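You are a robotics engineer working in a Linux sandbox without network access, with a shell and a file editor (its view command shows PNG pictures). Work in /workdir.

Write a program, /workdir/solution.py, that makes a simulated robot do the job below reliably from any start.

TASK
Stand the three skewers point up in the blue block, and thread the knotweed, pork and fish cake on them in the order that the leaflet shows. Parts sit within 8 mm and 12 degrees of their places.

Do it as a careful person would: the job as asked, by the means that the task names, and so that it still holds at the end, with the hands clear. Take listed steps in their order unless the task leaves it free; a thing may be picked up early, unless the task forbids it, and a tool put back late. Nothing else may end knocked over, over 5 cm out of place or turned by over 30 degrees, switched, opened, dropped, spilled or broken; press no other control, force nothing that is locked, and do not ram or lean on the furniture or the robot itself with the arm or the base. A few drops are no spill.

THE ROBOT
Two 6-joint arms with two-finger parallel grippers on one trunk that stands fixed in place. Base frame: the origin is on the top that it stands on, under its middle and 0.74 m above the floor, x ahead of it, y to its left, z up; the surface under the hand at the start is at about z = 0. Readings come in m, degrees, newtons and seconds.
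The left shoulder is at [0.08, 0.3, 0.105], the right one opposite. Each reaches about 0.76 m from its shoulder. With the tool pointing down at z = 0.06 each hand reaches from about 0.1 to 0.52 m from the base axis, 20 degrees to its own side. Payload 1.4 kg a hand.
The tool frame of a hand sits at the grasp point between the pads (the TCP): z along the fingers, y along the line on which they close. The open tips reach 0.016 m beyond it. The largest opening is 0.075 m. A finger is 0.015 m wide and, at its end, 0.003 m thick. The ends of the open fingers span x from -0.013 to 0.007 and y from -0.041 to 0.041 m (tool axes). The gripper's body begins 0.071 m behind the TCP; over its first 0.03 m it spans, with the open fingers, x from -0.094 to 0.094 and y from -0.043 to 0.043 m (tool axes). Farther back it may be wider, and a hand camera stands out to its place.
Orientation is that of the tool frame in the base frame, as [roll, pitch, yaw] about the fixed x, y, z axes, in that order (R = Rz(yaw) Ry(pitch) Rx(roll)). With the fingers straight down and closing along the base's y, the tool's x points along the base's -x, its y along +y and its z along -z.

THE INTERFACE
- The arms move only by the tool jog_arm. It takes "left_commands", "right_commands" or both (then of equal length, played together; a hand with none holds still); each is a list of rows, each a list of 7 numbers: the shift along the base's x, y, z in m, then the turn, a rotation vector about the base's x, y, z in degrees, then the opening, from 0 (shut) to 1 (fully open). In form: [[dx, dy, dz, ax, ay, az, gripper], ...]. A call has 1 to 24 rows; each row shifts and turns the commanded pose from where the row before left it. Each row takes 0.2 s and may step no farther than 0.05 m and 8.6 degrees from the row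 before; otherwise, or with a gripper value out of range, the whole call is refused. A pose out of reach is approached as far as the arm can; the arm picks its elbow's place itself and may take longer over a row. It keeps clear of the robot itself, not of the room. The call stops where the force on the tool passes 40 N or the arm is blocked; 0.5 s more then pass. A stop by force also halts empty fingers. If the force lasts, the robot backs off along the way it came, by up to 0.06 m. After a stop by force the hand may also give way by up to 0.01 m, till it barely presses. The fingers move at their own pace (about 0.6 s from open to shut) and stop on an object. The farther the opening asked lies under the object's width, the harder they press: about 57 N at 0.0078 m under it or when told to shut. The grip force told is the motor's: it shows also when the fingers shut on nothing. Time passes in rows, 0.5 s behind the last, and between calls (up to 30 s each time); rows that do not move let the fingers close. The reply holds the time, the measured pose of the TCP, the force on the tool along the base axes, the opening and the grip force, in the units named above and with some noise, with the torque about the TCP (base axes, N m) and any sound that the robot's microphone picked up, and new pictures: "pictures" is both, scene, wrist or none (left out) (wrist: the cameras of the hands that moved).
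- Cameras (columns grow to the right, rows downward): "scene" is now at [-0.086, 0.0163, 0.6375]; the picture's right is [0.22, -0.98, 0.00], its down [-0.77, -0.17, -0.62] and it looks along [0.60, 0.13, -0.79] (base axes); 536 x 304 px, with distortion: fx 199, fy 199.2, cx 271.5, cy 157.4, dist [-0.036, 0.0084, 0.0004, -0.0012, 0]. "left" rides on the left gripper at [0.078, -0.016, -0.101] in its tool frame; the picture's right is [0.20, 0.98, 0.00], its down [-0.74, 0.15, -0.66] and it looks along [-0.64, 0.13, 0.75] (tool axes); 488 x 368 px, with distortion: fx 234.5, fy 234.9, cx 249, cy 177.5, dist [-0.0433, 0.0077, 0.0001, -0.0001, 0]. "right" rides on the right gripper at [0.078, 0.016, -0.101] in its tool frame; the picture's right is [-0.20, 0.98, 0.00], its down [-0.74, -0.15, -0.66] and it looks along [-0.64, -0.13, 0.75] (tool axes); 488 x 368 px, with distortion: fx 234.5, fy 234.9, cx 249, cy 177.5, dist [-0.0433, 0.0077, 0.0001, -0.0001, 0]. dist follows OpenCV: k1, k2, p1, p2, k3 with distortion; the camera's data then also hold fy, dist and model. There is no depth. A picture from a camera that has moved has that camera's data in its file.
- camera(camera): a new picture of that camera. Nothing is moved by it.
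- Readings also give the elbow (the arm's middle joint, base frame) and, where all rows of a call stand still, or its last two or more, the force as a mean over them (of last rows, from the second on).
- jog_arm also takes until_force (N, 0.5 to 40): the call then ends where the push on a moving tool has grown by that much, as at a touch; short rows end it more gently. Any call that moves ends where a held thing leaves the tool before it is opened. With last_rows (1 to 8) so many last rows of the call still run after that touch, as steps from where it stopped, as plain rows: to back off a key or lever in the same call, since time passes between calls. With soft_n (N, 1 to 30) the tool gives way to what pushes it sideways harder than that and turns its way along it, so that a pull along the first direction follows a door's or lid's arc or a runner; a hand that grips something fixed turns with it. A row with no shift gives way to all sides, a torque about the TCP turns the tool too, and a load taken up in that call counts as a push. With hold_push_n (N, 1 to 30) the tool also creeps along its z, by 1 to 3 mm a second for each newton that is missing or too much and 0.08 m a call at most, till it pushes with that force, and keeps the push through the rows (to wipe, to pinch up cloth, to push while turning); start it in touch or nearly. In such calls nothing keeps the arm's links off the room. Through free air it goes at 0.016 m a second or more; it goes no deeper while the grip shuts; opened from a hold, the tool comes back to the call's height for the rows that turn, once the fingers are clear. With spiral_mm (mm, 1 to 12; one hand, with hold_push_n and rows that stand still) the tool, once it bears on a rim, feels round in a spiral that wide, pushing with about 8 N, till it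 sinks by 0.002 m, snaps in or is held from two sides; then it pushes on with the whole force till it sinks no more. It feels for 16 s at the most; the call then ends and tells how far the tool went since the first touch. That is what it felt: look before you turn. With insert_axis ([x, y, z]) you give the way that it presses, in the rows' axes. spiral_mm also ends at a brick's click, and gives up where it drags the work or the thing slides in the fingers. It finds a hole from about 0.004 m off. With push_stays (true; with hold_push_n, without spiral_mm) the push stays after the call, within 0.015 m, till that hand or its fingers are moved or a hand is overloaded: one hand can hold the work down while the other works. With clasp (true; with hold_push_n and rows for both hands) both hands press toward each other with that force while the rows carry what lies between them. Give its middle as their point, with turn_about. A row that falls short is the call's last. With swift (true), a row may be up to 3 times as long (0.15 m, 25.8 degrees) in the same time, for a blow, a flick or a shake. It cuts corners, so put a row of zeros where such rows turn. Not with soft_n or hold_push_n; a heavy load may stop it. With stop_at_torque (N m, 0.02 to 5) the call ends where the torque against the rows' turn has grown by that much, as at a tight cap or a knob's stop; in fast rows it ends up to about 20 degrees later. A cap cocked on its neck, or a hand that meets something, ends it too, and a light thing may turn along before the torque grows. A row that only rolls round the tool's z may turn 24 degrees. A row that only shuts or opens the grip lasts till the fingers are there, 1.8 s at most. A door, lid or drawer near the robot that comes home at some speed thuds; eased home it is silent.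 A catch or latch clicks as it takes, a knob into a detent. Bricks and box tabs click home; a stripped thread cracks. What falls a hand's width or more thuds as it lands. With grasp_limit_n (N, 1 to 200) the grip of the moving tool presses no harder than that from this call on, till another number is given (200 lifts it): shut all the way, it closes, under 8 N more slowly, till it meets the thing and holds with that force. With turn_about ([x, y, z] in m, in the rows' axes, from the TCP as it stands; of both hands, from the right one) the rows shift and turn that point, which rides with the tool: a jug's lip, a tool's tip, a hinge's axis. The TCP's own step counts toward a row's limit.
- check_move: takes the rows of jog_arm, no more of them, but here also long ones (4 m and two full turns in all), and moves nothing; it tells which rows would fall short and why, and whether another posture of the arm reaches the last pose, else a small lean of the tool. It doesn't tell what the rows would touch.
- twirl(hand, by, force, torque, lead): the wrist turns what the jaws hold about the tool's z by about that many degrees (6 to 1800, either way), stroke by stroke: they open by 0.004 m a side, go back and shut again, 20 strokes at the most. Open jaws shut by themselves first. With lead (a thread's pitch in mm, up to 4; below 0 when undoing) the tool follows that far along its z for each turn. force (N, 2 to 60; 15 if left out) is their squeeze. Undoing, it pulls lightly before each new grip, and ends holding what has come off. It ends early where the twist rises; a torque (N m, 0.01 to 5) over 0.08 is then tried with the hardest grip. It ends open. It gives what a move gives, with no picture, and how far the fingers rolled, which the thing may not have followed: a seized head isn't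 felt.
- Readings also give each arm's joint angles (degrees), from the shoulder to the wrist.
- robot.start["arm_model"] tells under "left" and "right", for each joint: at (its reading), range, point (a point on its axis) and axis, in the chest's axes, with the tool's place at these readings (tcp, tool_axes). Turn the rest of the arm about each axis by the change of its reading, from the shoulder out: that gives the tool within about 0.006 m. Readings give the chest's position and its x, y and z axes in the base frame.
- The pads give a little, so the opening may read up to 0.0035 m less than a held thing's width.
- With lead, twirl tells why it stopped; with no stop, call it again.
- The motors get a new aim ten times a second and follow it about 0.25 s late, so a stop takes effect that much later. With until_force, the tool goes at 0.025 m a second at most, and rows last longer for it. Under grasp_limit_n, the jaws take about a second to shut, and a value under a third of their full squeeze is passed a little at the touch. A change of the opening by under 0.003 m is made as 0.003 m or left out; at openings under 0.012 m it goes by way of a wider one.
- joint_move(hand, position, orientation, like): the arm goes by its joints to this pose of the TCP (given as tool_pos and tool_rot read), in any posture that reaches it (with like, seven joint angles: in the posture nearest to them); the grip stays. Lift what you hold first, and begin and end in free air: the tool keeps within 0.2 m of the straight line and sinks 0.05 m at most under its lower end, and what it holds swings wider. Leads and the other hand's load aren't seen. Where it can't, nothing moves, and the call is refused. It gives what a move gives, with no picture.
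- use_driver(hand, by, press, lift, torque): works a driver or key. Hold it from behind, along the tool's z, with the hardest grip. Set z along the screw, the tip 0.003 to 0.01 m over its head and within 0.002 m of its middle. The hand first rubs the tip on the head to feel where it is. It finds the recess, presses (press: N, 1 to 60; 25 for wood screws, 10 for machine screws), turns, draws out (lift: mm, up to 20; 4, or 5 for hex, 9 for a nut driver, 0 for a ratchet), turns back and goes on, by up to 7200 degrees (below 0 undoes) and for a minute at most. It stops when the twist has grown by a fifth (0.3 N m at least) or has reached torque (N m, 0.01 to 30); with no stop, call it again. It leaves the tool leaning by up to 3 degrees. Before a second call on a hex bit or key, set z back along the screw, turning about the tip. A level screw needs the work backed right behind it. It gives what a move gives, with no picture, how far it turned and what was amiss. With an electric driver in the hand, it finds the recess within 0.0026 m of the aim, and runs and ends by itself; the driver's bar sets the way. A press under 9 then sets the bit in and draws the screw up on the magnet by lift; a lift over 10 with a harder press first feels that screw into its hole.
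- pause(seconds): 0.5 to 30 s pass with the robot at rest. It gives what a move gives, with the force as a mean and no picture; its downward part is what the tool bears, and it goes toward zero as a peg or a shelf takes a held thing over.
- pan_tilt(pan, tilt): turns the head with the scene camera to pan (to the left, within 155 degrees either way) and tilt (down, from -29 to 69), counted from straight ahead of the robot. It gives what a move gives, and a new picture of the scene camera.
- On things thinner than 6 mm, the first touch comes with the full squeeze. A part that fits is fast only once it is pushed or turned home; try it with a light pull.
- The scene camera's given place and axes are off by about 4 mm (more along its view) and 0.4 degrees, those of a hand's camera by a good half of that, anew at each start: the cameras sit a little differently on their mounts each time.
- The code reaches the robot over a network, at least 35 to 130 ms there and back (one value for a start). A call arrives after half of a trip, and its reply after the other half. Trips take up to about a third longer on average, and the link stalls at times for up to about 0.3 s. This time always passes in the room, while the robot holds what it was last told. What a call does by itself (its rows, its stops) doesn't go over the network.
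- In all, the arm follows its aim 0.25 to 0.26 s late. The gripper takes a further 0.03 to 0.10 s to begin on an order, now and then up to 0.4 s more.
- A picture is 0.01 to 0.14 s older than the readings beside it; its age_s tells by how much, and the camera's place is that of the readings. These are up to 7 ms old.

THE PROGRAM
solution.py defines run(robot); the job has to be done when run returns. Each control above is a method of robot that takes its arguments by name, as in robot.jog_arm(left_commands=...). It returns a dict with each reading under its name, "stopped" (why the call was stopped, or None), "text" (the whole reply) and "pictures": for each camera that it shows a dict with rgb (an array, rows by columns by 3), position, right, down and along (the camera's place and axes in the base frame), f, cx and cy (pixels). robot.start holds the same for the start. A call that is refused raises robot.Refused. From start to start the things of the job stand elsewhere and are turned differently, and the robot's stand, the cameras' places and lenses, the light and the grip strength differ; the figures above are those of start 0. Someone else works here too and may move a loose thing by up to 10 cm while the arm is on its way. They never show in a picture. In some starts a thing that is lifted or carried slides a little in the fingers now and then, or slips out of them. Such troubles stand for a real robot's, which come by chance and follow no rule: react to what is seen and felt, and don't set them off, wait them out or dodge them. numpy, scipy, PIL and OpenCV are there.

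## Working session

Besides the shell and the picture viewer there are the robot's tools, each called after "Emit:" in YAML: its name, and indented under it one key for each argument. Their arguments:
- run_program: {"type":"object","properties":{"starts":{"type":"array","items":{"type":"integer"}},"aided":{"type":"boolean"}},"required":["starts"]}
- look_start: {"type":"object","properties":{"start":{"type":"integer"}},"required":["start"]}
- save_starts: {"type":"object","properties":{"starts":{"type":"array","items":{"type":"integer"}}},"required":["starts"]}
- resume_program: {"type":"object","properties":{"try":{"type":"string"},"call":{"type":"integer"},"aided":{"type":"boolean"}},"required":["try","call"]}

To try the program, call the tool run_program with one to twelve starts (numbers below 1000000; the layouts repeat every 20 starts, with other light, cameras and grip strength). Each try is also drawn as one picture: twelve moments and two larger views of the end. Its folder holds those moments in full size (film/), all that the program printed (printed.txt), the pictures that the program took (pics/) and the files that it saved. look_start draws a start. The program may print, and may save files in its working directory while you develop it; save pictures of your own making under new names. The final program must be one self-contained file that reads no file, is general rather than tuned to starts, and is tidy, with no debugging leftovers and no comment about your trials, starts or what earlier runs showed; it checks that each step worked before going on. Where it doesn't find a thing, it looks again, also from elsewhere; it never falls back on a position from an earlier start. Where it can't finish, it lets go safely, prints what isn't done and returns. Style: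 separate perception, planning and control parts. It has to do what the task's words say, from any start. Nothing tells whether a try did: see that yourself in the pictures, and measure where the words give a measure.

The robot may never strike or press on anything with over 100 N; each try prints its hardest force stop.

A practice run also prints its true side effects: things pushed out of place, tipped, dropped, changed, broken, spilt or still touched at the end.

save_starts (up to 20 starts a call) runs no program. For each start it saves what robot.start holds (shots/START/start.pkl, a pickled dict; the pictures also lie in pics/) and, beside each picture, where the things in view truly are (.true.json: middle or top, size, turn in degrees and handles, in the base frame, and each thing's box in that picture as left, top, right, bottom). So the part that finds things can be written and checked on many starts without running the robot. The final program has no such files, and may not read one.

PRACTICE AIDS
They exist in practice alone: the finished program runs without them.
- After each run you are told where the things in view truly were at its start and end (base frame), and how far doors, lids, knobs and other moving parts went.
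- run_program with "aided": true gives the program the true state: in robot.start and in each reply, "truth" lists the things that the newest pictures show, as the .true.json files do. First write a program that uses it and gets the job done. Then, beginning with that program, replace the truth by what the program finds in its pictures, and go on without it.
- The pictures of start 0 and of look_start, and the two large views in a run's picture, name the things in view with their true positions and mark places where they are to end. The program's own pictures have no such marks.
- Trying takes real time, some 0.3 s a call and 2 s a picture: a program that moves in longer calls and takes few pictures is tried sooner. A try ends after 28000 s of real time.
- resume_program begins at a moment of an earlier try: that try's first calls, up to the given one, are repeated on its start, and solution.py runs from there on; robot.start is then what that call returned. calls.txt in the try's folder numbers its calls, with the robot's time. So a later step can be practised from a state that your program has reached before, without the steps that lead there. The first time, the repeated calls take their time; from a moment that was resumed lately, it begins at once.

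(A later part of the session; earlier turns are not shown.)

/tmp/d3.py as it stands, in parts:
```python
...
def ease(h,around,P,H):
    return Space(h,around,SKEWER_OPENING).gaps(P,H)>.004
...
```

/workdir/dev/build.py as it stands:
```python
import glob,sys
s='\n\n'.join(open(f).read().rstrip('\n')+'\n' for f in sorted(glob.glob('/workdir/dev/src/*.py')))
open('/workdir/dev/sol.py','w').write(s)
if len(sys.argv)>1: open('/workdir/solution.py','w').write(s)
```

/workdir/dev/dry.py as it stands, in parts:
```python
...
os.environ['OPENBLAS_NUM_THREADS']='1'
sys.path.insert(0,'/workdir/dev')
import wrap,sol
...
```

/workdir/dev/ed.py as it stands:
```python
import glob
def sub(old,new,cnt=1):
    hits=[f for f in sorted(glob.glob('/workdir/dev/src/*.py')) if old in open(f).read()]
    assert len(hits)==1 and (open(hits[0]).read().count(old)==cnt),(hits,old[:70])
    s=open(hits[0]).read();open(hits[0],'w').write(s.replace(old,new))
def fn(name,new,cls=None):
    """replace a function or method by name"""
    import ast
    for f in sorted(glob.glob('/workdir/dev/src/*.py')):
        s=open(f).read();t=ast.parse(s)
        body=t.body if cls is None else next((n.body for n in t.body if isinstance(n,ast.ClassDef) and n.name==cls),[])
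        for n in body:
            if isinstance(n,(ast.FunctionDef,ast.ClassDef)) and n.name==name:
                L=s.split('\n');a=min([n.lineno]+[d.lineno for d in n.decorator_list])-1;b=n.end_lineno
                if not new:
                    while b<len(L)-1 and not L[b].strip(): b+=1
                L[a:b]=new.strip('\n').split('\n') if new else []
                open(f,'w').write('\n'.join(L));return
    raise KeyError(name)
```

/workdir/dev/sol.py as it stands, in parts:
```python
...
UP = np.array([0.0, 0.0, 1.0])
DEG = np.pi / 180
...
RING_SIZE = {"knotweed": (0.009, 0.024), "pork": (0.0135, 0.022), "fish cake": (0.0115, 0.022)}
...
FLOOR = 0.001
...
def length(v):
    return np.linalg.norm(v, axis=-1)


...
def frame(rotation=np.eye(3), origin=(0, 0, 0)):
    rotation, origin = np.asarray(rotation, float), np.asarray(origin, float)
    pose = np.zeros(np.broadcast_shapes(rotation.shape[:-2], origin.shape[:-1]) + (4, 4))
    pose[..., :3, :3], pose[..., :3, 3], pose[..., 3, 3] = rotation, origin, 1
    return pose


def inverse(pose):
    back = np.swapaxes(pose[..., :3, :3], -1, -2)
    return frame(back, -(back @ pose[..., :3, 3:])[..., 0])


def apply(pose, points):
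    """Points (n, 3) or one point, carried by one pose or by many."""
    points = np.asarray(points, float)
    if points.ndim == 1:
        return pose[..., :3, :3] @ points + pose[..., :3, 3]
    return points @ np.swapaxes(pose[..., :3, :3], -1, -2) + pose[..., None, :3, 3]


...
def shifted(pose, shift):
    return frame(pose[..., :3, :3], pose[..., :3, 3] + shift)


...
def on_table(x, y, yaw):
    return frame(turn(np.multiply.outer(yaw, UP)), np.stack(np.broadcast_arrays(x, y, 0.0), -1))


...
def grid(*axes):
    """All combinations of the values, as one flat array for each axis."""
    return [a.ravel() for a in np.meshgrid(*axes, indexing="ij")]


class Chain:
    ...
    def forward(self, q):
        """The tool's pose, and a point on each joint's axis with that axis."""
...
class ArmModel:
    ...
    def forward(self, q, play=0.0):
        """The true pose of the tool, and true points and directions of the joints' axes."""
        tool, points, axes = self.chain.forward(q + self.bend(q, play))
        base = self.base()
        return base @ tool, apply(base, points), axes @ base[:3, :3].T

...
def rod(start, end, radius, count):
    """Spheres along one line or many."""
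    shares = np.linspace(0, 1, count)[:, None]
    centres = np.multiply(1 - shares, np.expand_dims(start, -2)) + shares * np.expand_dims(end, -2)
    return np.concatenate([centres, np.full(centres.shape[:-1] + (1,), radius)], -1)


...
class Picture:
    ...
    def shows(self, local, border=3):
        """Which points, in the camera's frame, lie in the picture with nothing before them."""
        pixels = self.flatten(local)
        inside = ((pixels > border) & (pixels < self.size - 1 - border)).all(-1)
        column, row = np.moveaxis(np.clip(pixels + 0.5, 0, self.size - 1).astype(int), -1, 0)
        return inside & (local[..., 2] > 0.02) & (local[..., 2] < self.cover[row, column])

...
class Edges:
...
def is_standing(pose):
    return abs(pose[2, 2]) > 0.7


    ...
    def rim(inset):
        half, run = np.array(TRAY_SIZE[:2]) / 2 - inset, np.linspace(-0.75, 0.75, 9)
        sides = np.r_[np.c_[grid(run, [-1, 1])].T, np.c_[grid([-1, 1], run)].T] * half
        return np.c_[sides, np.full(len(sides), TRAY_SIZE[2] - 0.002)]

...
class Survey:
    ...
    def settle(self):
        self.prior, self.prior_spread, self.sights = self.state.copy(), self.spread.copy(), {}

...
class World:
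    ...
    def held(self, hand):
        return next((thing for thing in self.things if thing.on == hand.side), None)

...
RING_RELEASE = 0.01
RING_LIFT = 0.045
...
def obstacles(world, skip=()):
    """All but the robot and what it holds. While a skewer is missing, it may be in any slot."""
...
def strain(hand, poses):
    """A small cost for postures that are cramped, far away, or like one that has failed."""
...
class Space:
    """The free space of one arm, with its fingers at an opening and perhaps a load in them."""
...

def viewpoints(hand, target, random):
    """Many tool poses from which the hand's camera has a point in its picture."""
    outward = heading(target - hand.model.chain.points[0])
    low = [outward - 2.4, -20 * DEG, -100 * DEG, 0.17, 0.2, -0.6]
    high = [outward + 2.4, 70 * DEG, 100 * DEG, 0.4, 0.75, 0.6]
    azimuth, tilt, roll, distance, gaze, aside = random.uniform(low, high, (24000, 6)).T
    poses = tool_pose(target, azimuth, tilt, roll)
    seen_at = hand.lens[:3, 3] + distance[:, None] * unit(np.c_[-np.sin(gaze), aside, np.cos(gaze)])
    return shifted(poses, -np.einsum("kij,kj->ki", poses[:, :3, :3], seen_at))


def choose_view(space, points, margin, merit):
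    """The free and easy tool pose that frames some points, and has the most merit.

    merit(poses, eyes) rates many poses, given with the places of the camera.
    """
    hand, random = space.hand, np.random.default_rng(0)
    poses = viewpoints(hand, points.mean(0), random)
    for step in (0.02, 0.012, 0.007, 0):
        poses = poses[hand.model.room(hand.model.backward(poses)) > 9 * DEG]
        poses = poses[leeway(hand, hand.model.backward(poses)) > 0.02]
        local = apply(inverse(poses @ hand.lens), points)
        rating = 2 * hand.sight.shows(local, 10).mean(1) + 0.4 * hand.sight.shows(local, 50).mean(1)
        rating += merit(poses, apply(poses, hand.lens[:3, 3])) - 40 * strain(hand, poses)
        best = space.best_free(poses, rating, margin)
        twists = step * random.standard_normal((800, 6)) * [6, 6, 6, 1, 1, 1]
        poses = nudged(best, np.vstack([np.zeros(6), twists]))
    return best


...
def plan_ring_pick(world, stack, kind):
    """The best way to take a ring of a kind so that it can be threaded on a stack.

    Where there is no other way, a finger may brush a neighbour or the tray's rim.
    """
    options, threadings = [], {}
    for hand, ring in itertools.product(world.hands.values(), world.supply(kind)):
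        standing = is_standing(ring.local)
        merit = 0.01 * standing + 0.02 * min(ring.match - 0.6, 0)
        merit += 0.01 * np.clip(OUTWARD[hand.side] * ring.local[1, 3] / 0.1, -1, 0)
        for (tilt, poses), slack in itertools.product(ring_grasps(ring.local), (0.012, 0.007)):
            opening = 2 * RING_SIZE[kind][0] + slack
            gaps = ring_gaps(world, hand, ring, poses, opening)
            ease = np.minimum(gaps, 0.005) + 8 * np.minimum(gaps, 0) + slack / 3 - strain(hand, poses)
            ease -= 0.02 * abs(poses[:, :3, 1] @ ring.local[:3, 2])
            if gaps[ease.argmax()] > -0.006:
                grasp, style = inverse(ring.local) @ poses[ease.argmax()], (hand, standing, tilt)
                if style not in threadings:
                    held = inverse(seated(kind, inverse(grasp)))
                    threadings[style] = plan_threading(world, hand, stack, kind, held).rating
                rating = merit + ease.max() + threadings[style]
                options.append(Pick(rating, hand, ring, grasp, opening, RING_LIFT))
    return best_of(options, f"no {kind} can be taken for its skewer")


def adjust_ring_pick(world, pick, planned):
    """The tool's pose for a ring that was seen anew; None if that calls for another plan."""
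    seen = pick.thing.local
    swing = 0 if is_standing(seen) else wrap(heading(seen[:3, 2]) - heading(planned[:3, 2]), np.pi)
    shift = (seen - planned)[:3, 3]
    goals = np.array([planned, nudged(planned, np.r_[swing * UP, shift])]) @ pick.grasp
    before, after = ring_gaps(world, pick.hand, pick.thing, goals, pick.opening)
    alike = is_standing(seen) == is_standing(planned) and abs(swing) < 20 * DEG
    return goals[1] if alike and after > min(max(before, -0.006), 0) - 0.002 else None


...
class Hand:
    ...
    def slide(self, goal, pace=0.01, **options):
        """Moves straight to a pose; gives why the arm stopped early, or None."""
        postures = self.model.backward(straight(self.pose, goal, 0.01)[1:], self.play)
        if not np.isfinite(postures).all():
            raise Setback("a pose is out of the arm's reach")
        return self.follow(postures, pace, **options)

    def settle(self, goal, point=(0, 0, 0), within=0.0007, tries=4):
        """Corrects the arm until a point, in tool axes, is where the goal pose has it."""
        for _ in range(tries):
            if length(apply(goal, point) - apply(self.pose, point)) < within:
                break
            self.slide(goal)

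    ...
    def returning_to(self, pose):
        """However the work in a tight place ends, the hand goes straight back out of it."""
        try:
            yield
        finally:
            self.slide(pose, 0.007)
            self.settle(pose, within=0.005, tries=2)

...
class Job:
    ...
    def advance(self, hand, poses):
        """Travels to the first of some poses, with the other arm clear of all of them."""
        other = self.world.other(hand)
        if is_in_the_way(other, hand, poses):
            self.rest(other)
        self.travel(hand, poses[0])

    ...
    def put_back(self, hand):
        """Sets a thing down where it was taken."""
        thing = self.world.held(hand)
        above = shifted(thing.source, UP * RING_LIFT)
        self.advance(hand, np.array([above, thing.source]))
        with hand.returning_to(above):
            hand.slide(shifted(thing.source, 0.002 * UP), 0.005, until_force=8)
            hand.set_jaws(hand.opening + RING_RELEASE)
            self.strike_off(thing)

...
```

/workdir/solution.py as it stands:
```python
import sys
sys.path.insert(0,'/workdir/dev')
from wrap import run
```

View /workdir/shots/15/pics/000_scene.png

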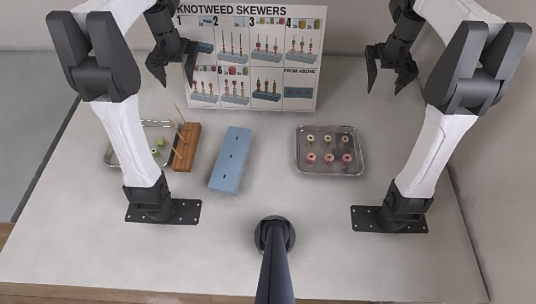

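```bash
cd /workdir && cat > /tmp/e1.py <<'E'
import sys; sys.path.insert(0,'/workdir/dev')
from ed import *
fn('viewpoints','''
@functools.lru_cache(maxsize=2)
def viewpoints(hand):
    """Many tool poses that an arm can take over the table."""
    low, high = np.clip(hand.model.chain.limits.T + [[9 * DEG], [-9 * DEG]], -2, 3)
    high[0], random, found = -low[0], np.random.default_rng(0), []
    for _ in range(8):
        poses = hand.model.chain.forward(random.uniform(low, high, (30000, 6)))[0]
        found.append(poses[(poses[:, 0, 3] > 0) & (abs(poses[:, 2, 3] - 0.25) < 0.21)])
    return np.vstack(found)
''')
sub('''    poses = viewpoints(hand, points.mean(0), random)
    for step in (0.02, 0.012, 0.007, 0):
''','''    poses = viewpoints(hand)
    local = apply(inverse(poses @ hand.lens), points.mean(0))
    poses = poses[hand.sight.shows(local, 20) & (abs(length(local) - 0.29) < 0.13)]
    for step in (0.025, 0.018, 0.012, 0.007, 0):
''')
sub('''def adjust_ring_pick(''','''def plan_set_down(world, hand):
    """The tool's pose at which to let go of a ring: in a roomy part of a tray, in easy reach."""
    ring = world.held(hand)
    radius, height = RING_SIZE[ring.kind]
    pose = ring.source @ ring.seat
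    rest = FLOOR + (height / 2 if is_standing(pose) else radius)
    level = frame(pose[:3, :3], rest * UP) @ inverse(ring.seat)
    x, y, spin = grid(np.linspace(-0.07, 0.07, 9), np.linspace(-0.05, 0.05, 7), np.arange(0, 360, 20))
    poses = np.vstack([tray @ on_table(x, y, spin * DEG) @ level for tray in world.trays.values()])
    reach = length((poses[:, :3, 3] - hand.model.chain.points[0])[:, :2])
    load = rod(*apply(ring.seat, np.zeros((2, 3))), 0.02, 1) + [0, 0, 0, 0]
    around = obstacles(world)[1:]
    gaps = Space(hand, around, 2 * radius + RING_RELEASE, load).gaps(poses, (0, RING_LIFT))
    return poses[(np.minimum(gaps, 0.01) - 0.03 * abs(reach - 0.22) - strain(hand, poses)).argmax()]


def adjust_ring_pick(''')
sub('''    load = rod(*apply(ring.seat, np.zeros((2, 3))), 0.02, 1) + [0, 0, 0, 0]
    around = obstacles(world)[1:]
    gaps = Space(hand, around, 2 * radius + RING_RELEASE, load).gaps(poses, (0, RING_LIFT))
''','''    space = Space(hand, obstacles(world)[1:], 2 * radius + RING_RELEASE,
                  np.r_[ring.seat[:3, 3], 0.02])
    gaps = space.gaps(poses, (0, RING_LIFT))
''')
sub('''                rating = merit + ease.max() + threadings[style]
''','''                rating = merit + ease.max() + max(threadings[style], -0.2)
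''')
sub('''    Where there is no other way, a finger may brush a neighbour or the tray's rim.
''','''    Where there is no other way, a finger may brush a neighbour or the tray's rim, or the ring
    is taken only to be set down in a better place.
''')
sub('''        """Sets a thing down where it was taken."""
        thing = self.world.held(hand)
        above = shifted(thing.source, UP * RING_LIFT)
        self.advance(hand, np.array([above, thing.source]))
        with hand.returning_to(above):
            hand.slide(shifted(thing.source, 0.002 * UP), 0.005, until_force=8)
''','''        """Sets a ring down in a tray, or a skewer where it was taken."""
        thing = self.world.held(hand)
        goal = thing.source if thing.kind == "skewer" else plan_set_down(self.world, hand)
        above = shifted(goal, UP * RING_LIFT)
        self.advance(hand, np.array([above, goal]))
        hand.settle(shifted(goal, 0.015 * UP))
        with hand.returning_to(above):
            hand.slide(shifted(goal, 0.001 * UP), 0.005, until_force=8)
''')
E
python3 /tmp/e1.py && python3 dev/build.py && cp tmp/dry0.txt tmp/dry0_old.txt && (timeout 500 python3 dev/dry.py 15 0 > tmp/dryA.txt & timeout 500 python3 dev/dry.py 17 9 > tmp/dryB.txt; wait); cat tmp/dryA.txt tmp/dryB.txt; grep watcher tmp/dry0_old.txt | head -8; grep watcher tmp/dry0.txt | head -8;  grep watcher tmp/dry15.txt
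```

```text
[419] Done.
15 cpu 44 calls 419 rows 2590
[408] Done.
0 cpu 36 calls 408 rows 2335
[405] Setback: the knotweed cannot be threaded as it is held.
[486] Setback: a piece of knotweed is missing.
[564] Setback: a piece of knotweed is missing.
[564] Giving up: a step has failed too often.
[565] Not done: 0 skewers are not in the block; not threaded: knotweed
17 cpu 109 calls 565 rows 3547
[414] Done.
9 cpu 36 calls 414 rows 2426
[61]   watcher [193.  -16.3 114.2] tilt 28 az 113 dist 208 worker tilt 15 az -68 down to 118
[97]   watcher [ 174.1 -139.    84.8] tilt 34 az -41 dist 228 worker tilt 15 az -98 down to 118
[132]   watcher [366.2 -78.3 138.4] tilt 37 az 115 dist 264 worker tilt 15 az -108 down to 118
[166]   watcher [177.4  56.5 189.7] tilt 65 az 19 dist 213 worker tilt 30 az 92 down to 89
[188]   watcher [ 226.9 -110.3  225.6] tilt 61 az 29 dist 227 worker tilt 30 az -58 down to 90
[210]   watcher [249.4 102.7 144. ] tilt 36 az 36 dist 197 worker tilt 30 az 42 down to 89
[232]   watcher [ 161.5 -130.9  228.1] tilt 66 az 15 dist 226 worker tilt 30 az -68 down to 91
[254]   watcher [242.9  99.  184.2] tilt 53 az 7 dist 221 worker tilt 30 az 82 down to 92
[55]   watcher [ 254.3 -106.    70.3] tilt 40 az -38 dist 209 worker tilt 15 az -68 down to 118
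[90]   watcher [ 169.3 -133.2   79.9] tilt 37 az -43 dist 228 worker tilt 15 az -98 down to 118
[125]   watcher [ 307.6 -107.    68.3] tilt 38 az -92 dist 201 worker tilt 15 az -108 down to 118
[158]   watcher [145.6  61.3 142.4] tilt 41 az 24 dist 196 worker tilt 30 az 32 down to 89
[180]   watcher [ 196.3 -127.8  153.1] tilt 58 az -35 dist 220 worker tilt 30 az -58 down to 90
[202]   watcher [260.7 107.1 120.3] tilt 58 az 14 dist 208 worker tilt 30 az 42 down to 89
[224]   watcher [ 170.4 -146.8  176.5] tilt 70 az -25 dist 217 worker tilt 30 az -88 down to 91
[246]   watcher [203.2  56.7 237.5] tilt 79 az 6 dist 223 worker tilt 30 az 82 down to 92
[56]   watcher [203.4   8.6 184.7] tilt 43 az 49 dist 288 worker tilt 15 az -89 down to 118
[91]   watcher [205.8  36.3  67.1] tilt 43 az -13 dist 185 worker tilt 35 az -69 down to 117
[126]   watcher [253.   85.  208.2] tilt 84 az -159 dist 275 worker tilt 15 az -99 down to 118
[160]   watcher [301.2 165.5 175.1] tilt 66 az 126 dist 236 worker tilt 30 az 91 down to 89
[184]   watcher [208.1  27.8 173.2] tilt 75 az -15 dist 208 worker tilt 30 az -69 down to 90
[206]   watcher [159.8 159.8 197.7] tilt 47 az -119 dist 206 worker tilt 30 az 61 down to 89
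[229]   watcher [156.4  38.9 247. ] tilt 83 az 22 dist 231 worker tilt 30 az -39 down to 91
[252]   watcher [ 89.8 106.4 180.2] tilt 55 az 19 dist 248 worker tilt 30 az 71 down to 92
[276]   watcher [270.   13.7 191.6] tilt 70 az -7 dist 217 worker tilt 30 az -69 down to 91
[298]   watcher [324.2 145.4 191.7] tilt 61 az 119 dist 258 worker tilt 30 az 81 down to 108
[321]   watcher [225.1  32.5 192.2] tilt 77 az -7 dist 208 worker tilt 30 az -69 down to 109
[342]   watcher [159.8 159.8 197.7] tilt 47 az -119 dist 206 worker tilt 30 az 61 down to 108
[363]   watcher [121.5  26.5 121. ] tilt 62 az 1 dist 201 worker tilt 30 az -59 down to 131
[385]   watcher [ 92.6 103.4 189.9] tilt 56 az 20 dist 248 worker tilt 30 az 71 down to 132
[407]   watcher [284.5  30.1 163. ] tilt 27 az -6 dist 160 worker tilt 70 az -79 down to 122
```

Emit:
run_program:
  starts: [3,4,10,11,13,15,17,19]
  aided: true

```text
start 3: the program ran to its end; ended at 1032 s after 662 calls; force stops 0; side effects: ks pork2 broken; picture: runs/014_start3/film.png
truly, at the start (base frame, m): blue skewer block middle [0.261, 0.009, 0.02], turned -14.0 degrees; bamboo skewer middle [0.236, 0.212, 0.081], turned -93.0 degrees; bamboo skewer middle [0.286, 0.209, 0.081], turned -93.0 degrees; bamboo skewer middle [0.336, 0.207, 0.081], turned -93.0 degrees; pork roll middle [0.228, -0.148, 0.012], turned -90.0 degrees; pork roll middle [0.228, -0.2, 0.012], turned -90.0 degrees; knotweed ring middle [0.228, 0.365, 0.013], turned -90.0 degrees; knotweed ring middle [0.228, 0.313, 0.013], turned -90.0 degrees; fish cake ring middle [0.292, -0.148, 0.012], turned -90.0 degrees; knotweed ring middle [0.292, 0.417, 0.013], turned -90.0 degrees; pork roll middle [0.228, -0.252, 0.012], turned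 -90.0 degrees; fish cake ring middle [0.292, -0.2, 0.012], turned -90.0 degrees; knotweed ring middle [0.292, 0.365, 0.013], turned -90.0 degrees; fish cake ring middle [0.267, -0.251, 0.012], turned 89.0 degrees; knotweed ring middle [0.314, 0.313, 0.01], turned 83.0 degrees; skewer holder middle [0.289, 0.209, 0.013], turned -93.0 degrees
truly, at the end (base frame, m): blue skewer block middle [0.261, 0.009, 0.02], turned -14.0 degrees; bamboo skewer middle [0.321, -0.005, 0.084], turned 167.0 degrees; bamboo skewer middle [0.261, 0.009, 0.084], turned 162.0 degrees; pork roll middle [0.261, 0.008, 0.121], turned -56.0 degrees; knotweed ring middle [0.258, 0.009, 0.098], turned 112.0 degrees; pork roll middle [0.201, 0.025, 0.051], turned -26.0 degrees; fish cake ring middle [0.319, -0.002, 0.097], turned -67.0 degrees; knotweed ring middle [0.201, 0.021, 0.12], turned 116.0 degrees; pork roll middle [0.203, 0.023, 0.097], turned -18.0 degrees; fish cake ring middle [0.319, -0.007, 0.051], turned -83.0 degrees; knotweed ring middle [0.199, 0.023, 0.074], turned 164.0 degrees; fish cake ring middle [0.26, 0.008, 0.075], turned 159.0 degrees; knotweed ring middle [0.32, -0.002, 0.12], turned 73.0 degrees; knotweed ring tray middle [0.26, 0.365, 0.009], turned -90.0 degrees; pork roll tray middle [0.26, -0.2, 0.009], turned -90.0 degrees; skewer holder middle [0.288, 0.209, 0.013], turned -93.0 degrees
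[463] Setback: the fingers have missed the pork.
[471] Setback: the block is not where it was.
[662] Done.
wall 2111 sim 1973 cpu 130 calls 662 pics 216

start 4: the program ran to its end; ended at 1274 s after 723 calls; force stops 0; side effects: none; picture: runs/014_start4/film.png
truly, at the start (base frame, m): blue skewer block middle [0.234, -0.12, 0.02], turned 170.0 degrees; bamboo skewer middle [0.234, 0.047, 0.081], turned -97.0 degrees; bamboo skewer middle [0.284, 0.041, 0.081], turned -97.0 degrees; bamboo skewer middle [0.334, 0.035, 0.081], turned -97.0 degrees; pork roll middle [0.228, -0.298, 0.012], turned -90.0 degrees; knotweed ring middle [0.228, 0.267, 0.013], turned -90.0 degrees; pork roll middle [0.228, -0.35, 0.012], turned -90.0 degrees; knotweed ring middle [0.252, 0.213, 0.01], turned -7.0 degrees; knotweed ring middle [0.247, 0.156, 0.01], turned -52.0 degrees; fish cake ring middle [0.292, -0.298, 0.012], turned -90.0 degrees; knotweed ring middle [0.292, 0.267, 0.013], turned -90.0 degrees; fish cake ring middle [0.292, -0.35, 0.012], turned -90.0 degrees; knotweed ring middle [0.292, 0.215, 0.013], turned -90.0 degrees; fish cake ring middle [0.292, -0.402, 0.012], turned -90.0 degrees; knotweed ring middle [0.292, 0.163, 0.013], turned -90.0 degrees; pork roll tray middle [0.26, -0.35, 0.009], turned -90.0 degrees
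truly, at the end (base frame, m): blue skewer block middle [0.234, -0.12, 0.02], turned 170.0 degrees; bamboo skewer middle [0.173, -0.109, 0.084], turned 172.0 degrees; bamboo skewer middle [0.295, -0.128, 0.084], turned -10.0 degrees; bamboo skewer middle [0.234, -0.121, 0.084], turned 169.0 degrees; pork roll middle [0.171, -0.108, 0.051], turned 38.0 degrees; knotweed ring middle [0.232, -0.121, 0.098], turned -78.0 degrees; pork roll middle [0.174, -0.108, 0.097], turned 57.0 degrees; knotweed ring middle [0.293, -0.127, 0.12], turned 47.0 degrees; knotweed ring middle [0.173, -0.109, 0.12], turned 103.0 degrees; fish cake ring middle [0.295, -0.13, 0.051], turned -25.0 degrees; knotweed ring middle [0.232, -0.121, 0.052], turned -80.0 degrees; pork roll middle [0.233, -0.123, 0.121], turned 39.0 degrees; fish cake ring middle [0.296, -0.126, 0.097], turned 1.0 degrees; knotweed ring middle [0.293, -0.128, 0.074], turned 155.0 degrees; fish cake ring middle [0.235, -0.122, 0.075], turned -24.0 degrees; knotweed ring middle [0.174, -0.107, 0.074], turned 137.0 degrees
[250] Setback: the fingers have missed the knotweed.
[334] Setback: the left arm has stopped: stopped in row 15 (left hand): the held thing left the tool; the commanded pose is now the measured one.
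[380] Setback: the fingers have missed the fish cake.
[574] Setback: the fingers have missed the knotweed.
[600] Setback: the fingers have missed the knotweed.
[625] Setback: the fingers have missed the knotweed.
[723] Done.
wall 2321 sim 2165 cpu 152 calls 723 pics 216

start 10: the program ran to its end; ended at 1008 s after 595 calls; force stops 0; side effects: none; picture: runs/014_start10/film.png
truly, at the start (base frame, m): blue skewer block middle [0.256, -0.003, 0.02], turned -12.0 degrees; bamboo skewer middle [0.271, 0.114, 0.081], turned -75.0 degrees; bamboo skewer middle [0.319, 0.126, 0.081], turned -75.0 degrees; bamboo skewer middle [0.367, 0.139, 0.081], turned -75.0 degrees; pork roll middle [0.278, -0.198, 0.012], turned -90.0 degrees; knotweed ring middle [0.278, 0.367, 0.013], turned -90.0 degrees; pork roll middle [0.278, -0.25, 0.012], turned -90.0 degrees; knotweed ring middle [0.278, 0.315, 0.013], turned -90.0 degrees; knotweed ring middle [0.278, 0.263, 0.013], turned -90.0 degrees; fish cake ring middle [0.342, -0.198, 0.012], turned -90.0 degrees; knotweed ring middle [0.342, 0.367, 0.013], turned -90.0 degrees; pork roll middle [0.278, -0.302, 0.012], turned -90.0 degrees; fish cake ring middle [0.329, -0.245, 0.012], turned 103.0 degrees; knotweed ring middle [0.342, 0.315, 0.013], turned -90.0 degrees; fish cake ring middle [0.342, -0.302, 0.012], turned -90.0 degrees; knotweed ring middle [0.342, 0.263, 0.013], turned -90.0 degrees
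truly, at the end (base frame, m): blue skewer block middle [0.256, -0.003, 0.02], turned -12.0 degrees; bamboo skewer middle [0.317, -0.015, 0.084], turned -9.0 degrees; bamboo skewer middle [0.257, -0.002, 0.084], turned 168.0 degrees; pork roll middle [0.195, 0.007, 0.051], turned -94.0 degrees; knotweed ring middle [0.194, 0.007, 0.12], turned 117.0 degrees; pork roll middle [0.255, -0.002, 0.121], turned -16.0 degrees; knotweed ring middle [0.316, -0.017, 0.074], turned 165.0 degrees; fish cake ring middle [0.255, -0.003, 0.075], turned -35.0 degrees; knotweed ring middle [0.315, -0.015, 0.12], turned 179.0 degrees; pork roll middle [0.195, 0.007, 0.097], turned -49.0 degrees; fish cake ring middle [0.314, -0.015, 0.051], turned 126.0 degrees; fish cake ring middle [0.316, -0.014, 0.097], turned -22.0 degrees; knotweed ring tray middle [0.31, 0.315, 0.009], turned -90.0 degrees; pork roll tray middle [0.31, -0.25, 0.009], turned -90.0 degrees; skewer holder middle [0.321, 0.126, 0.013], turned -76.0 degrees; skewer leaflet middle [0.569, -0.03, 0.133], turned -105.0 degrees
[401] Setback: the holder is not where it was.
[595] Done.
wall 1995 sim 1880 cpu 111 calls 595 pics 193

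start 11: the program ran to its end; ended at 1459 s after 851 calls; force stops 0; side effects: none; picture: runs/014_start11/film.png
truly, at the start (base frame, m): blue skewer block middle [0.319, -0.066, 0.02], turned -137.0 degrees; bamboo skewer middle [0.295, 0.112, 0.081], turned -86.0 degrees; bamboo skewer middle [0.345, 0.115, 0.081], turned -86.0 degrees; bamboo skewer middle [0.395, 0.118, 0.081], turned -86.0 degrees; pork roll middle [0.278, -0.248, 0.012], turned -90.0 degrees; knotweed ring middle [0.276, 0.318, 0.013], turned -91.0 degrees; pork roll middle [0.278, -0.3, 0.012], turned -90.0 degrees; knotweed ring middle [0.276, 0.266, 0.013], turned -91.0 degrees; knotweed ring middle [0.355, 0.225, 0.01], turned -123.0 degrees; fish cake ring middle [0.342, -0.248, 0.012], turned -90.0 degrees; knotweed ring middle [0.34, 0.317, 0.013], turned -91.0 degrees; pork roll middle [0.278, -0.352, 0.012], turned -90.0 degrees; fish cake ring middle [0.342, -0.3, 0.012], turned -90.0 degrees; knotweed ring middle [0.268, 0.229, 0.01], turned 166.0 degrees; fish cake ring middle [0.353, -0.361, 0.012], turned 116.0 degrees; knotweed ring middle [0.309, 0.216, 0.01], turned 143.0 degrees
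truly, at the end (base frame, m): blue skewer block middle [0.319, -0.066, 0.02], turned -137.0 degrees; bamboo skewer middle [0.273, -0.108, 0.084], turned -142.0 degrees; bamboo skewer middle [0.362, -0.024, 0.084], turned -134.0 degrees; bamboo skewer middle [0.319, -0.066, 0.084], turned -131.0 degrees; pork roll middle [0.364, -0.025, 0.051], turned -107.0 degrees; pork roll middle [0.362, -0.024, 0.097], turned -35.0 degrees; fish cake ring middle [0.273, -0.108, 0.097], turned -41.0 degrees; knotweed ring middle [0.272, -0.109, 0.074], turned 176.0 degrees; pork roll middle [0.317, -0.066, 0.121], turned -24.0 degrees; fish cake ring middle [0.275, -0.109, 0.051], turned -66.0 degrees; knotweed ring middle [0.36, -0.024, 0.12], turned 155.0 degrees; fish cake ring middle [0.319, -0.067, 0.075], turned -149.0 degrees; knotweed ring middle [0.272, -0.108, 0.12], turned 70.0 degrees; pork roll tray middle [0.31, -0.3, 0.009], turned -90.0 degrees; knotweed ring tray middle [0.307, 0.264, 0.009], turned -90.0 degrees; skewer holder middle [0.347, 0.115, 0.013], turned -86.0 degrees
[37] Setback: the holder is not where it was.
[117] Setback: the holder is not where it was.
[361] Setback: the holder is not where it was.
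[489] Setback: the fingers have missed the knotweed.
[516] Setback: the fingers have missed the knotweed.
[543] Setback: the fingers have missed the knotweed.
[566] Setback: the fingers have missed the knotweed.
[594] Setback: the fingers have missed the knotweed.
[675] Setback: the fingers have missed the knotweed.
[704] Setback: the fingers have missed the knotweed.
[788] Setback: the fingers have missed the knotweed.
[816] Setback: the fingers have missed the knotweed.
[851] Done.
wall 2508 sim 2331 cpu 169 calls 851 pics 253

start 13: the program ran to its end; ended at 1965 s after 1221 calls; force stops 0; side effects: ks pork2 broken; picture: runs/014_start13/film.png
truly, at the start (base frame, m): blue skewer block middle [0.322, -0.018, 0.02], turned 90.0 degrees; bamboo skewer middle [0.267, 0.151, 0.081], turned -91.0 degrees; bamboo skewer middle [0.317, 0.151, 0.081], turned -91.0 degrees; bamboo skewer middle [0.367, 0.151, 0.081], turned -91.0 degrees; pork roll middle [0.262, -0.208, 0.012], turned -89.0 degrees; knotweed ring middle [0.278, 0.367, 0.013], turned -90.0 degrees; pork roll middle [0.3, -0.253, 0.012], turned -104.0 degrees; knotweed ring middle [0.267, 0.284, 0.01], turned -52.0 degrees; knotweed ring middle [0.307, 0.266, 0.01], turned -128.0 degrees; fish cake ring middle [0.326, -0.206, 0.012], turned -89.0 degrees; knotweed ring middle [0.342, 0.367, 0.013], turned -90.0 degrees; pork roll middle [0.295, -0.319, 0.012], turned -108.0 degrees; fish cake ring middle [0.352, -0.245, 0.012], turned -34.0 degrees; knotweed ring middle [0.342, 0.315, 0.013], turned -90.0 degrees; fish cake ring middle [0.346, -0.315, 0.012], turned -118.0 degrees; knotweed ring middle [0.351, 0.264, 0.01], turned 91.0 degrees
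truly, at the end (base frame, m): blue skewer block middle [0.304, -0.023, 0.02], turned 102.0 degrees; bamboo skewer middle [0.317, -0.084, 0.084], turned -75.0 degrees; bamboo skewer middle [0.304, -0.023, 0.084], turned -73.0 degrees; pork roll middle [0.306, -0.023, 0.121], turned -105.0 degrees; pork roll middle [0.29, 0.036, 0.097], turned -84.0 degrees; knotweed ring middle [0.305, -0.025, 0.098], turned -175.0 degrees; knotweed ring middle [0.317, -0.085, 0.12], turned -180.0 degrees; fish cake ring middle [0.316, -0.082, 0.051], turned -60.0 degrees; pork roll middle [0.29, 0.039, 0.051], turned -63.0 degrees; fish cake ring middle [0.317, -0.085, 0.097], turned -6.0 degrees; fish cake ring middle [0.302, -0.024, 0.075], turned -40.0 degrees; knotweed ring middle [0.292, 0.038, 0.12], turned 140.0 degrees; knotweed ring tray middle [0.309, 0.315, 0.009], turned -90.0 degrees; pork roll tray middle [0.298, -0.259, 0.009], turned -88.0 degrees; skewer holder middle [0.317, 0.15, 0.013], turned -91.0 degrees
[241] Setback: the skewer does not go into its slot.
[382] Setback: the skewer does not go into its slot.
[421] Setback: the block is not where it was.
[470] Setback: the block is not where it was.
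[718] Setback: the fingers have missed the pork.
[896] Setback: the left arm has stopped: stopped in row 14 (left hand): the held thing left the tool; the commanded pose is now the measured one.
[933] Setback: the holder is not where it was.
[990] Setback: the fingers have missed the knotweed.
[1079] Setback: the fingers have missed the knotweed.
[1098] Setback: the holder is not where it was.
[1145] Setback: the holder is not where it was.
[1221] Done.
wall 3924 sim 3634 cpu 284 calls 1221 pics 434

start 15: the program ran to its end; ended at 1648 s after 878 calls; force stops 1, the hardest at 40 N; side effects: ks pork0 broken; ks pork2 broken; picture: runs/014_start15/film.png
truly, at the start (base frame, m): blue skewer block middle [0.211, 0.13, 0.02], turned 171.0 degrees; bamboo skewer middle [0.202, 0.273, 0.081], turned -92.0 degrees; bamboo skewer middle [0.252, 0.272, 0.081], turned -92.0 degrees; bamboo skewer middle [0.302, 0.27, 0.081], turned -92.0 degrees; pork roll middle [0.228, -0.098, 0.012], turned -90.0 degrees; pork roll middle [0.228, -0.15, 0.012], turned -90.0 degrees; knotweed ring middle [0.228, 0.363, 0.013], turned -90.0 degrees; fish cake ring middle [0.292, -0.098, 0.012], turned -90.0 degrees; knotweed ring middle [0.292, 0.467, 0.013], turned -90.0 degrees; pork roll middle [0.228, -0.202, 0.012], turned -90.0 degrees; fish cake ring middle [0.292, -0.15, 0.012], turned -90.0 degrees; fish cake ring middle [0.292, -0.202, 0.012], turned -90.0 degrees; knotweed ring middle [0.265, 0.359, 0.01], turned -168.0 degrees; skewer holder middle [0.254, 0.272, 0.013], turned -92.0 degrees; knotweed ring tray middle [0.26, 0.415, 0.009], turned -90.0 degrees; skewer leaflet middle [0.5, 0.091, 0.133], turned -90.0 degrees
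truly, at the end (base frame, m): blue skewer block middle [0.211, 0.13, 0.02], turned 171.0 degrees; pork roll middle [0.152, 0.139, 0.097], turned -73.0 degrees; knotweed ring middle [0.148, 0.139, 0.074], turned 92.0 degrees; pork roll middle [0.149, 0.139, 0.051], turned -67.0 degrees; knotweed ring middle [0.221, 0.43, 0.01], turned 138.0 degrees; knotweed ring middle [0.27, 0.119, 0.074], turned 165.0 degrees; fish cake ring middle [0.213, 0.13, 0.075], turned -67.0 degrees; knotweed ring middle [0.211, 0.128, 0.052], turned 90.0 degrees; fish cake ring middle [0.273, 0.118, 0.051], turned -53.0 degrees; knotweed ring middle [0.148, 0.139, 0.12], turned 113.0 degrees; fish cake ring middle [0.271, 0.12, 0.097], turned 28.0 degrees; knotweed ring middle [0.209, 0.131, 0.098], turned 113.0 degrees; knotweed ring tray middle [0.26, 0.415, 0.009], turned -90.0 degrees; skewer holder middle [0.254, 0.27, 0.013], turned -91.0 degrees; pork roll tray middle [0.26, -0.15, 0.009], turned -90.0 degrees; skewer leaflet middle [0.5, 0.091, 0.133], turned -90.0 degrees
[253] Setback: the fingers have missed the pork.
[276] Setback: the fingers have missed the pork.
[299] Setback: the fingers have lost their load.
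[316] Setback: the holder is not where it was.
[430] Setback: the fingers have missed the knotweed.
[640] Setback: the fingers have missed the knotweed.
[663] Setback: the fingers have missed the knotweed.
[714] Setback: the fingers have missed the pork.
[741] Setback: the fingers have missed the pork.
[767] Setback: the fingers have missed the pork.
[793] Setback: the fingers have lost their load.
[842] Setback: no pork can be taken for its skewer.
[853] Setback: no pork can be taken for its skewer.
[865] Setback: no pork can be taken for its skewer.
[877] Setback: no pork can be taken for its skewer.
[877] Giving up: a step has failed too often.
[878] Not done: 0 skewers are not in the block; not threaded: pork, knotweed
wall 2751 sim 2553 cpu 191 calls 878 pics 276

start 17: the program ran to its end; ended at 1406 s after 888 calls; force stops 0; side effects: none; picture: runs/014_start17/film.png
truly, at the start (base frame, m): blue skewer block middle [0.194, 0.002, 0.02], turned 125.0 degrees; bamboo skewer middle [0.184, 0.147, 0.081], turned -91.0 degrees; bamboo skewer middle [0.234, 0.147, 0.081], turned -91.0 degrees; bamboo skewer middle [0.284, 0.146, 0.081], turned -91.0 degrees; pork roll middle [0.194, -0.187, 0.012], turned -88.0 degrees; pork roll middle [0.196, -0.239, 0.012], turned -88.0 degrees; knotweed ring middle [0.174, 0.329, 0.013], turned -91.0 degrees; knotweed ring middle [0.199, 0.286, 0.01], turned 126.0 degrees; fish cake ring middle [0.258, -0.185, 0.012], turned -88.0 degrees; knotweed ring middle [0.239, 0.38, 0.013], turned -91.0 degrees; pork roll middle [0.2, -0.308, 0.012], turned 73.0 degrees; fish cake ring middle [0.26, -0.237, 0.012], turned -88.0 degrees; knotweed ring middle [0.22, 0.32, 0.01], turned 21.0 degrees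; fish cake ring middle [0.261, -0.289, 0.012], turned -88.0 degrees; knotweed ring middle [0.255, 0.305, 0.01], turned -116.0 degrees; pork roll tray middle [0.228, -0.238, 0.009], turned -88.0 degrees
truly, at the end (base frame, m): blue skewer block middle [0.194, 0.002, 0.02], turned 125.0 degrees; bamboo skewer middle [0.228, -0.05, 0.084], turned -57.0 degrees; bamboo skewer middle [0.191, 0.002, 0.084], turned 125.0 degrees; pork roll middle [0.16, 0.054, 0.051], turned -53.0 degrees; pork roll middle [0.161, 0.052, 0.097], turned 72.0 degrees; knotweed ring middle [0.159, 0.051, 0.12], turned 155.0 degrees; knotweed ring middle [0.226, -0.05, 0.12], turned 51.0 degrees; fish cake ring middle [0.192, 0.003, 0.075], turned -142.0 degrees; pork roll middle [0.188, 0.002, 0.121], turned -138.0 degrees; fish cake ring middle [0.229, -0.048, 0.051], turned -63.0 degrees; fish cake ring middle [0.226, -0.05, 0.097], turned -44.0 degrees; knotweed ring tray middle [0.209, 0.324, 0.009], turned -92.0 degrees; pork roll tray middle [0.228, -0.238, 0.009], turned -88.0 degrees; skewer holder middle [0.238, 0.144, 0.013], turned -93.0 degrees; skewer leaflet middle [0.469, 0.005, 0.133], turned -97.0 degrees
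[59] Setback: the holder comes up with the skewer.
[352] Setback: the right arm does not get to its goal.
[509] Setback: the fingers have missed the knotweed.
[651] Setback: the fingers do not get down to the knotweed.
[702] Setback: the block is not where it was.
[839] Setback: the fingers have missed the knotweed.
[888] Done.
wall 2777 sim 2596 cpu 173 calls 888 pics 285

start 19: the program ran to its end; ended at 1509 s after 887 calls; force stops 0; side effects: ks pork2 broken; picture: runs/014_start19/film.png
truly, at the start (base frame, m): blue skewer block middle [0.269, 0.021, 0.02], turned -163.0 degrees; bamboo skewer middle [0.253, 0.22, 0.081], turned -90.0 degrees; bamboo skewer middle [0.303, 0.22, 0.081], turned -90.0 degrees; bamboo skewer middle [0.353, 0.22, 0.081], turned -90.0 degrees; pork roll middle [0.278, -0.148, 0.012], turned -90.0 degrees; knotweed ring middle [0.278, 0.417, 0.013], turned -90.0 degrees; pork roll middle [0.294, -0.194, 0.012], turned -161.0 degrees; knotweed ring middle [0.311, 0.356, 0.01], turned -65.0 degrees; knotweed ring middle [0.272, 0.324, 0.01], turned -4.0 degrees; fish cake ring middle [0.342, -0.148, 0.012], turned -90.0 degrees; knotweed ring middle [0.342, 0.417, 0.013], turned -90.0 degrees; pork roll middle [0.278, -0.252, 0.012], turned -90.0 degrees; fish cake ring middle [0.342, -0.2, 0.012], turned -90.0 degrees; knotweed ring middle [0.36, 0.348, 0.01], turned -74.0 degrees; fish cake ring middle [0.342, -0.252, 0.012], turned -90.0 degrees; knotweed ring middle [0.342, 0.313, 0.013], turned -90.0 degrees
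truly, at the end (base frame, m): blue skewer block middle [0.269, 0.021, 0.02], turned -163.0 degrees; pork roll middle [0.328, 0.04, 0.051], turned -37.0 degrees; knotweed ring middle [0.327, 0.038, 0.074], turned 169.0 degrees; pork roll middle [0.328, 0.04, 0.097], turned -83.0 degrees; knotweed ring middle [0.205, 0.005, 0.12], turned 44.0 degrees; knotweed ring middle [0.271, 0.022, 0.098], turned 55.0 degrees; fish cake ring middle [0.205, 0.005, 0.097], turned -58.0 degrees; pork roll middle [0.159, -0.348, 0.01], turned -73.0 degrees; fish cake ring middle [0.268, 0.019, 0.075], turned -32.0 degrees; knotweed ring middle [0.363, 0.349, 0.01], turned 16.0 degrees; fish cake ring middle [0.207, 0.003, 0.051], turned -48.0 degrees; knotweed ring tray middle [0.31, 0.365, 0.009], turned -90.0 degrees; pork roll tray middle [0.31, -0.2, 0.009], turned -90.0 degrees; skewer holder middle [0.304, 0.218, 0.013], turned -90.0 degrees
[346] Setback: the holder is not where it was.
[396] Setback: the fingers have missed the knotweed.
[409] Setback: the holder is not where it was.
[455] Setback: the fingers have lost their load.
[624] Setback: the fingers have missed the knotweed.
[743] Setback: the fingers have missed the pork.
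[770] Setback: the fingers have missed the pork.
[797] Setback: the fingers have missed the pork.
[831] Setback: the fingers have lost their load.
[848] Setback: the block is not where it was.
[860] Setback: no pork can be taken for its skewer.
[873] Setback: no pork can be taken for its skewer.
[886] Setback: no pork can be taken for its skewer.
[886] Giving up: a step has failed too often.
[887] Not done: 0 skewers are not in the block; not threaded: pork, knotweed
wall 2626 sim 2429 cpu 190 calls 887 pics 291
```

```bash
cd /workdir; for s in 3 4 10 11 13 15 17 19; do echo "== $s"; awk '/PICK/{k=$4} /grasped/{printf "%s:%s/%s ", substr(k,1,1), $3*1000, $4} /Setback: the fingers|left the tool/{printf "[X] "}' runs/014_start$s/notes.txt; echo; done
```

```text
== 3
s:2.7/51.0 s:2.7/51.0 s:2.7/50.7 [X] p:22.1/5.7 k:17.3/4.3 f:22.4/4.9 k:16/9.5 f:21.8/6.7 [X] k:15.6/51.0 p:22.1/0.8 [X] p:21.1/1.1 k:17.3/3.9 f:20.4/11.9 k:16.7/4.8 [X] p:21.4/4.0 k:16.3/5.7 
== 4
s:2.5/51.4 s:2.7/51.2 s:2.7/50.5 [X] p:21.6/3.5 k:17/0.1 [X] k:17.3/7.5 f:22/6.9 k:17.2/4.8 [X] [X] f:21.7/0.0 [X] f:21.5/9.1 k:16.6/18.6 [X] p:21.5/8.9 [X] [X] k:15.8/50.9 f:21.2/6.0 k:17/0.1 [X] k:17/0.0 [X] k:17/0.1 [X] k:16.4/3.0 p:22.1/2.6 k:16.2/6.4 
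== 10
s:2.7/59.6 s:2.7/59.8 s:2.7/60.0 [X] p:21.1/3.4 [X] k:15.6/59.8 f:20.7/4.9 k:17.3/9.1 f:21.4/10.0 k:16.3/7.4 [X] p:21.1/4.1 k:16.3/3.1 f:21.8/10.3 k:16.3/8.9 [X] p:21.8/5.1 k:16.7/5.2 
== 11
s:2.6/53.5 s:2.6/53.1 s:2.6/52.8 f:21.8/7.4 k:15.9/52.5 [X] [X] p:22.6/3.6 k:15.5/44.4 [X] f:21.8/5.5 k:17/7.0 f:21.8/9.9 k:16.6/0.1 [X] k:17.8/0.1 [X] k:16.6/0.4 [X] k:17.8/0.0 [X] k:17/0.0 [X] k:16.3/5.0 [X] p:21.5/3.5 k:17.8/0.0 [X] k:17/0.4 [X] k:16.3/5.2 p:22.2/3.0 k:17/0.3 [X] k:17.4/0.0 [X] k:16.3/4.2 
== 13
s:2.5/51.8 s:2.8/52.0 s:2.5/52.4 [X] p:22.3/0.1 [X] p:21.4/0.9 k:17.3/7.1 f:21.6/8.1 k:17/6.5 f:22.3/6.6 k:16.8/6.5 [X] [X] [X] p:20.7/4.8 k:17/0.1 [X] k:16.1/5.2 f:20.9/5.6 k:17/0.1 [X] k:16.1/5.7 [X] p:22.1/5.5 k:16.8/5.4 
== 15
s:2.4/54.0 s:2.6/54.1 s:2.6/54.1 p:21.8/0.0 [X] [X] p:21.6/0.4 [X] [X] p:20/7.0 [X] [X] p:20/7.4 k:16/11.8 f:20.8/6.0 k:16.6/0.1 [X] k:17/6.1 f:22.4/7.4 [X] k:15.6/44.3 p:20.4/2.1 k:16.2/5.8 f:21.8/6.7 k:17/0.1 [X] k:17/0.0 [X] [X] k:16.4/5.4 p:23/0.1 [X] p:22/0.1 [X] p:23.2/0.1 [X] p:22/1.2 [X] 
== 17
s:2.7/58.4 s:2.7/58.0 s:2.7/57.9 s:2.7/57.9 p:21.3/3.5 k:16.5/10.5 f:22.2/7.0 k:17.7/0.1 [X] [X] k:15.9/57.9 f:21.3/7.6 k:16.5/2.2 [X] p:22.2/2.5 [X] k:16.2/4.0 f:22.2/6.8 k:17.4/4.5 [X] p:21.3/4.4 k:16.8/0.1 [X] k:16.2/4.5 
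== 19
s:2.6/58.9 s:2.6/59.1 s:2.6/59.0 f:22/8.2 k:17.1/0.1 [X] [X] k:15.7/59.2 [X] p:16.2/23.4 [X] p:22.6/3.1 [X] k:15.9/12.3 f:20.9/8.8 [X] k:15.7/58.9 f:22/7.0 k:17.1/0.1 [X] k:16.2/6.2 [X] p:21.2/7.4 k:16.2/6.8 p:22.9/0.2 [X] p:22.9/0.1 [X] p:22.9/0.1 [X] p:21.5/1.6 [X] 
```

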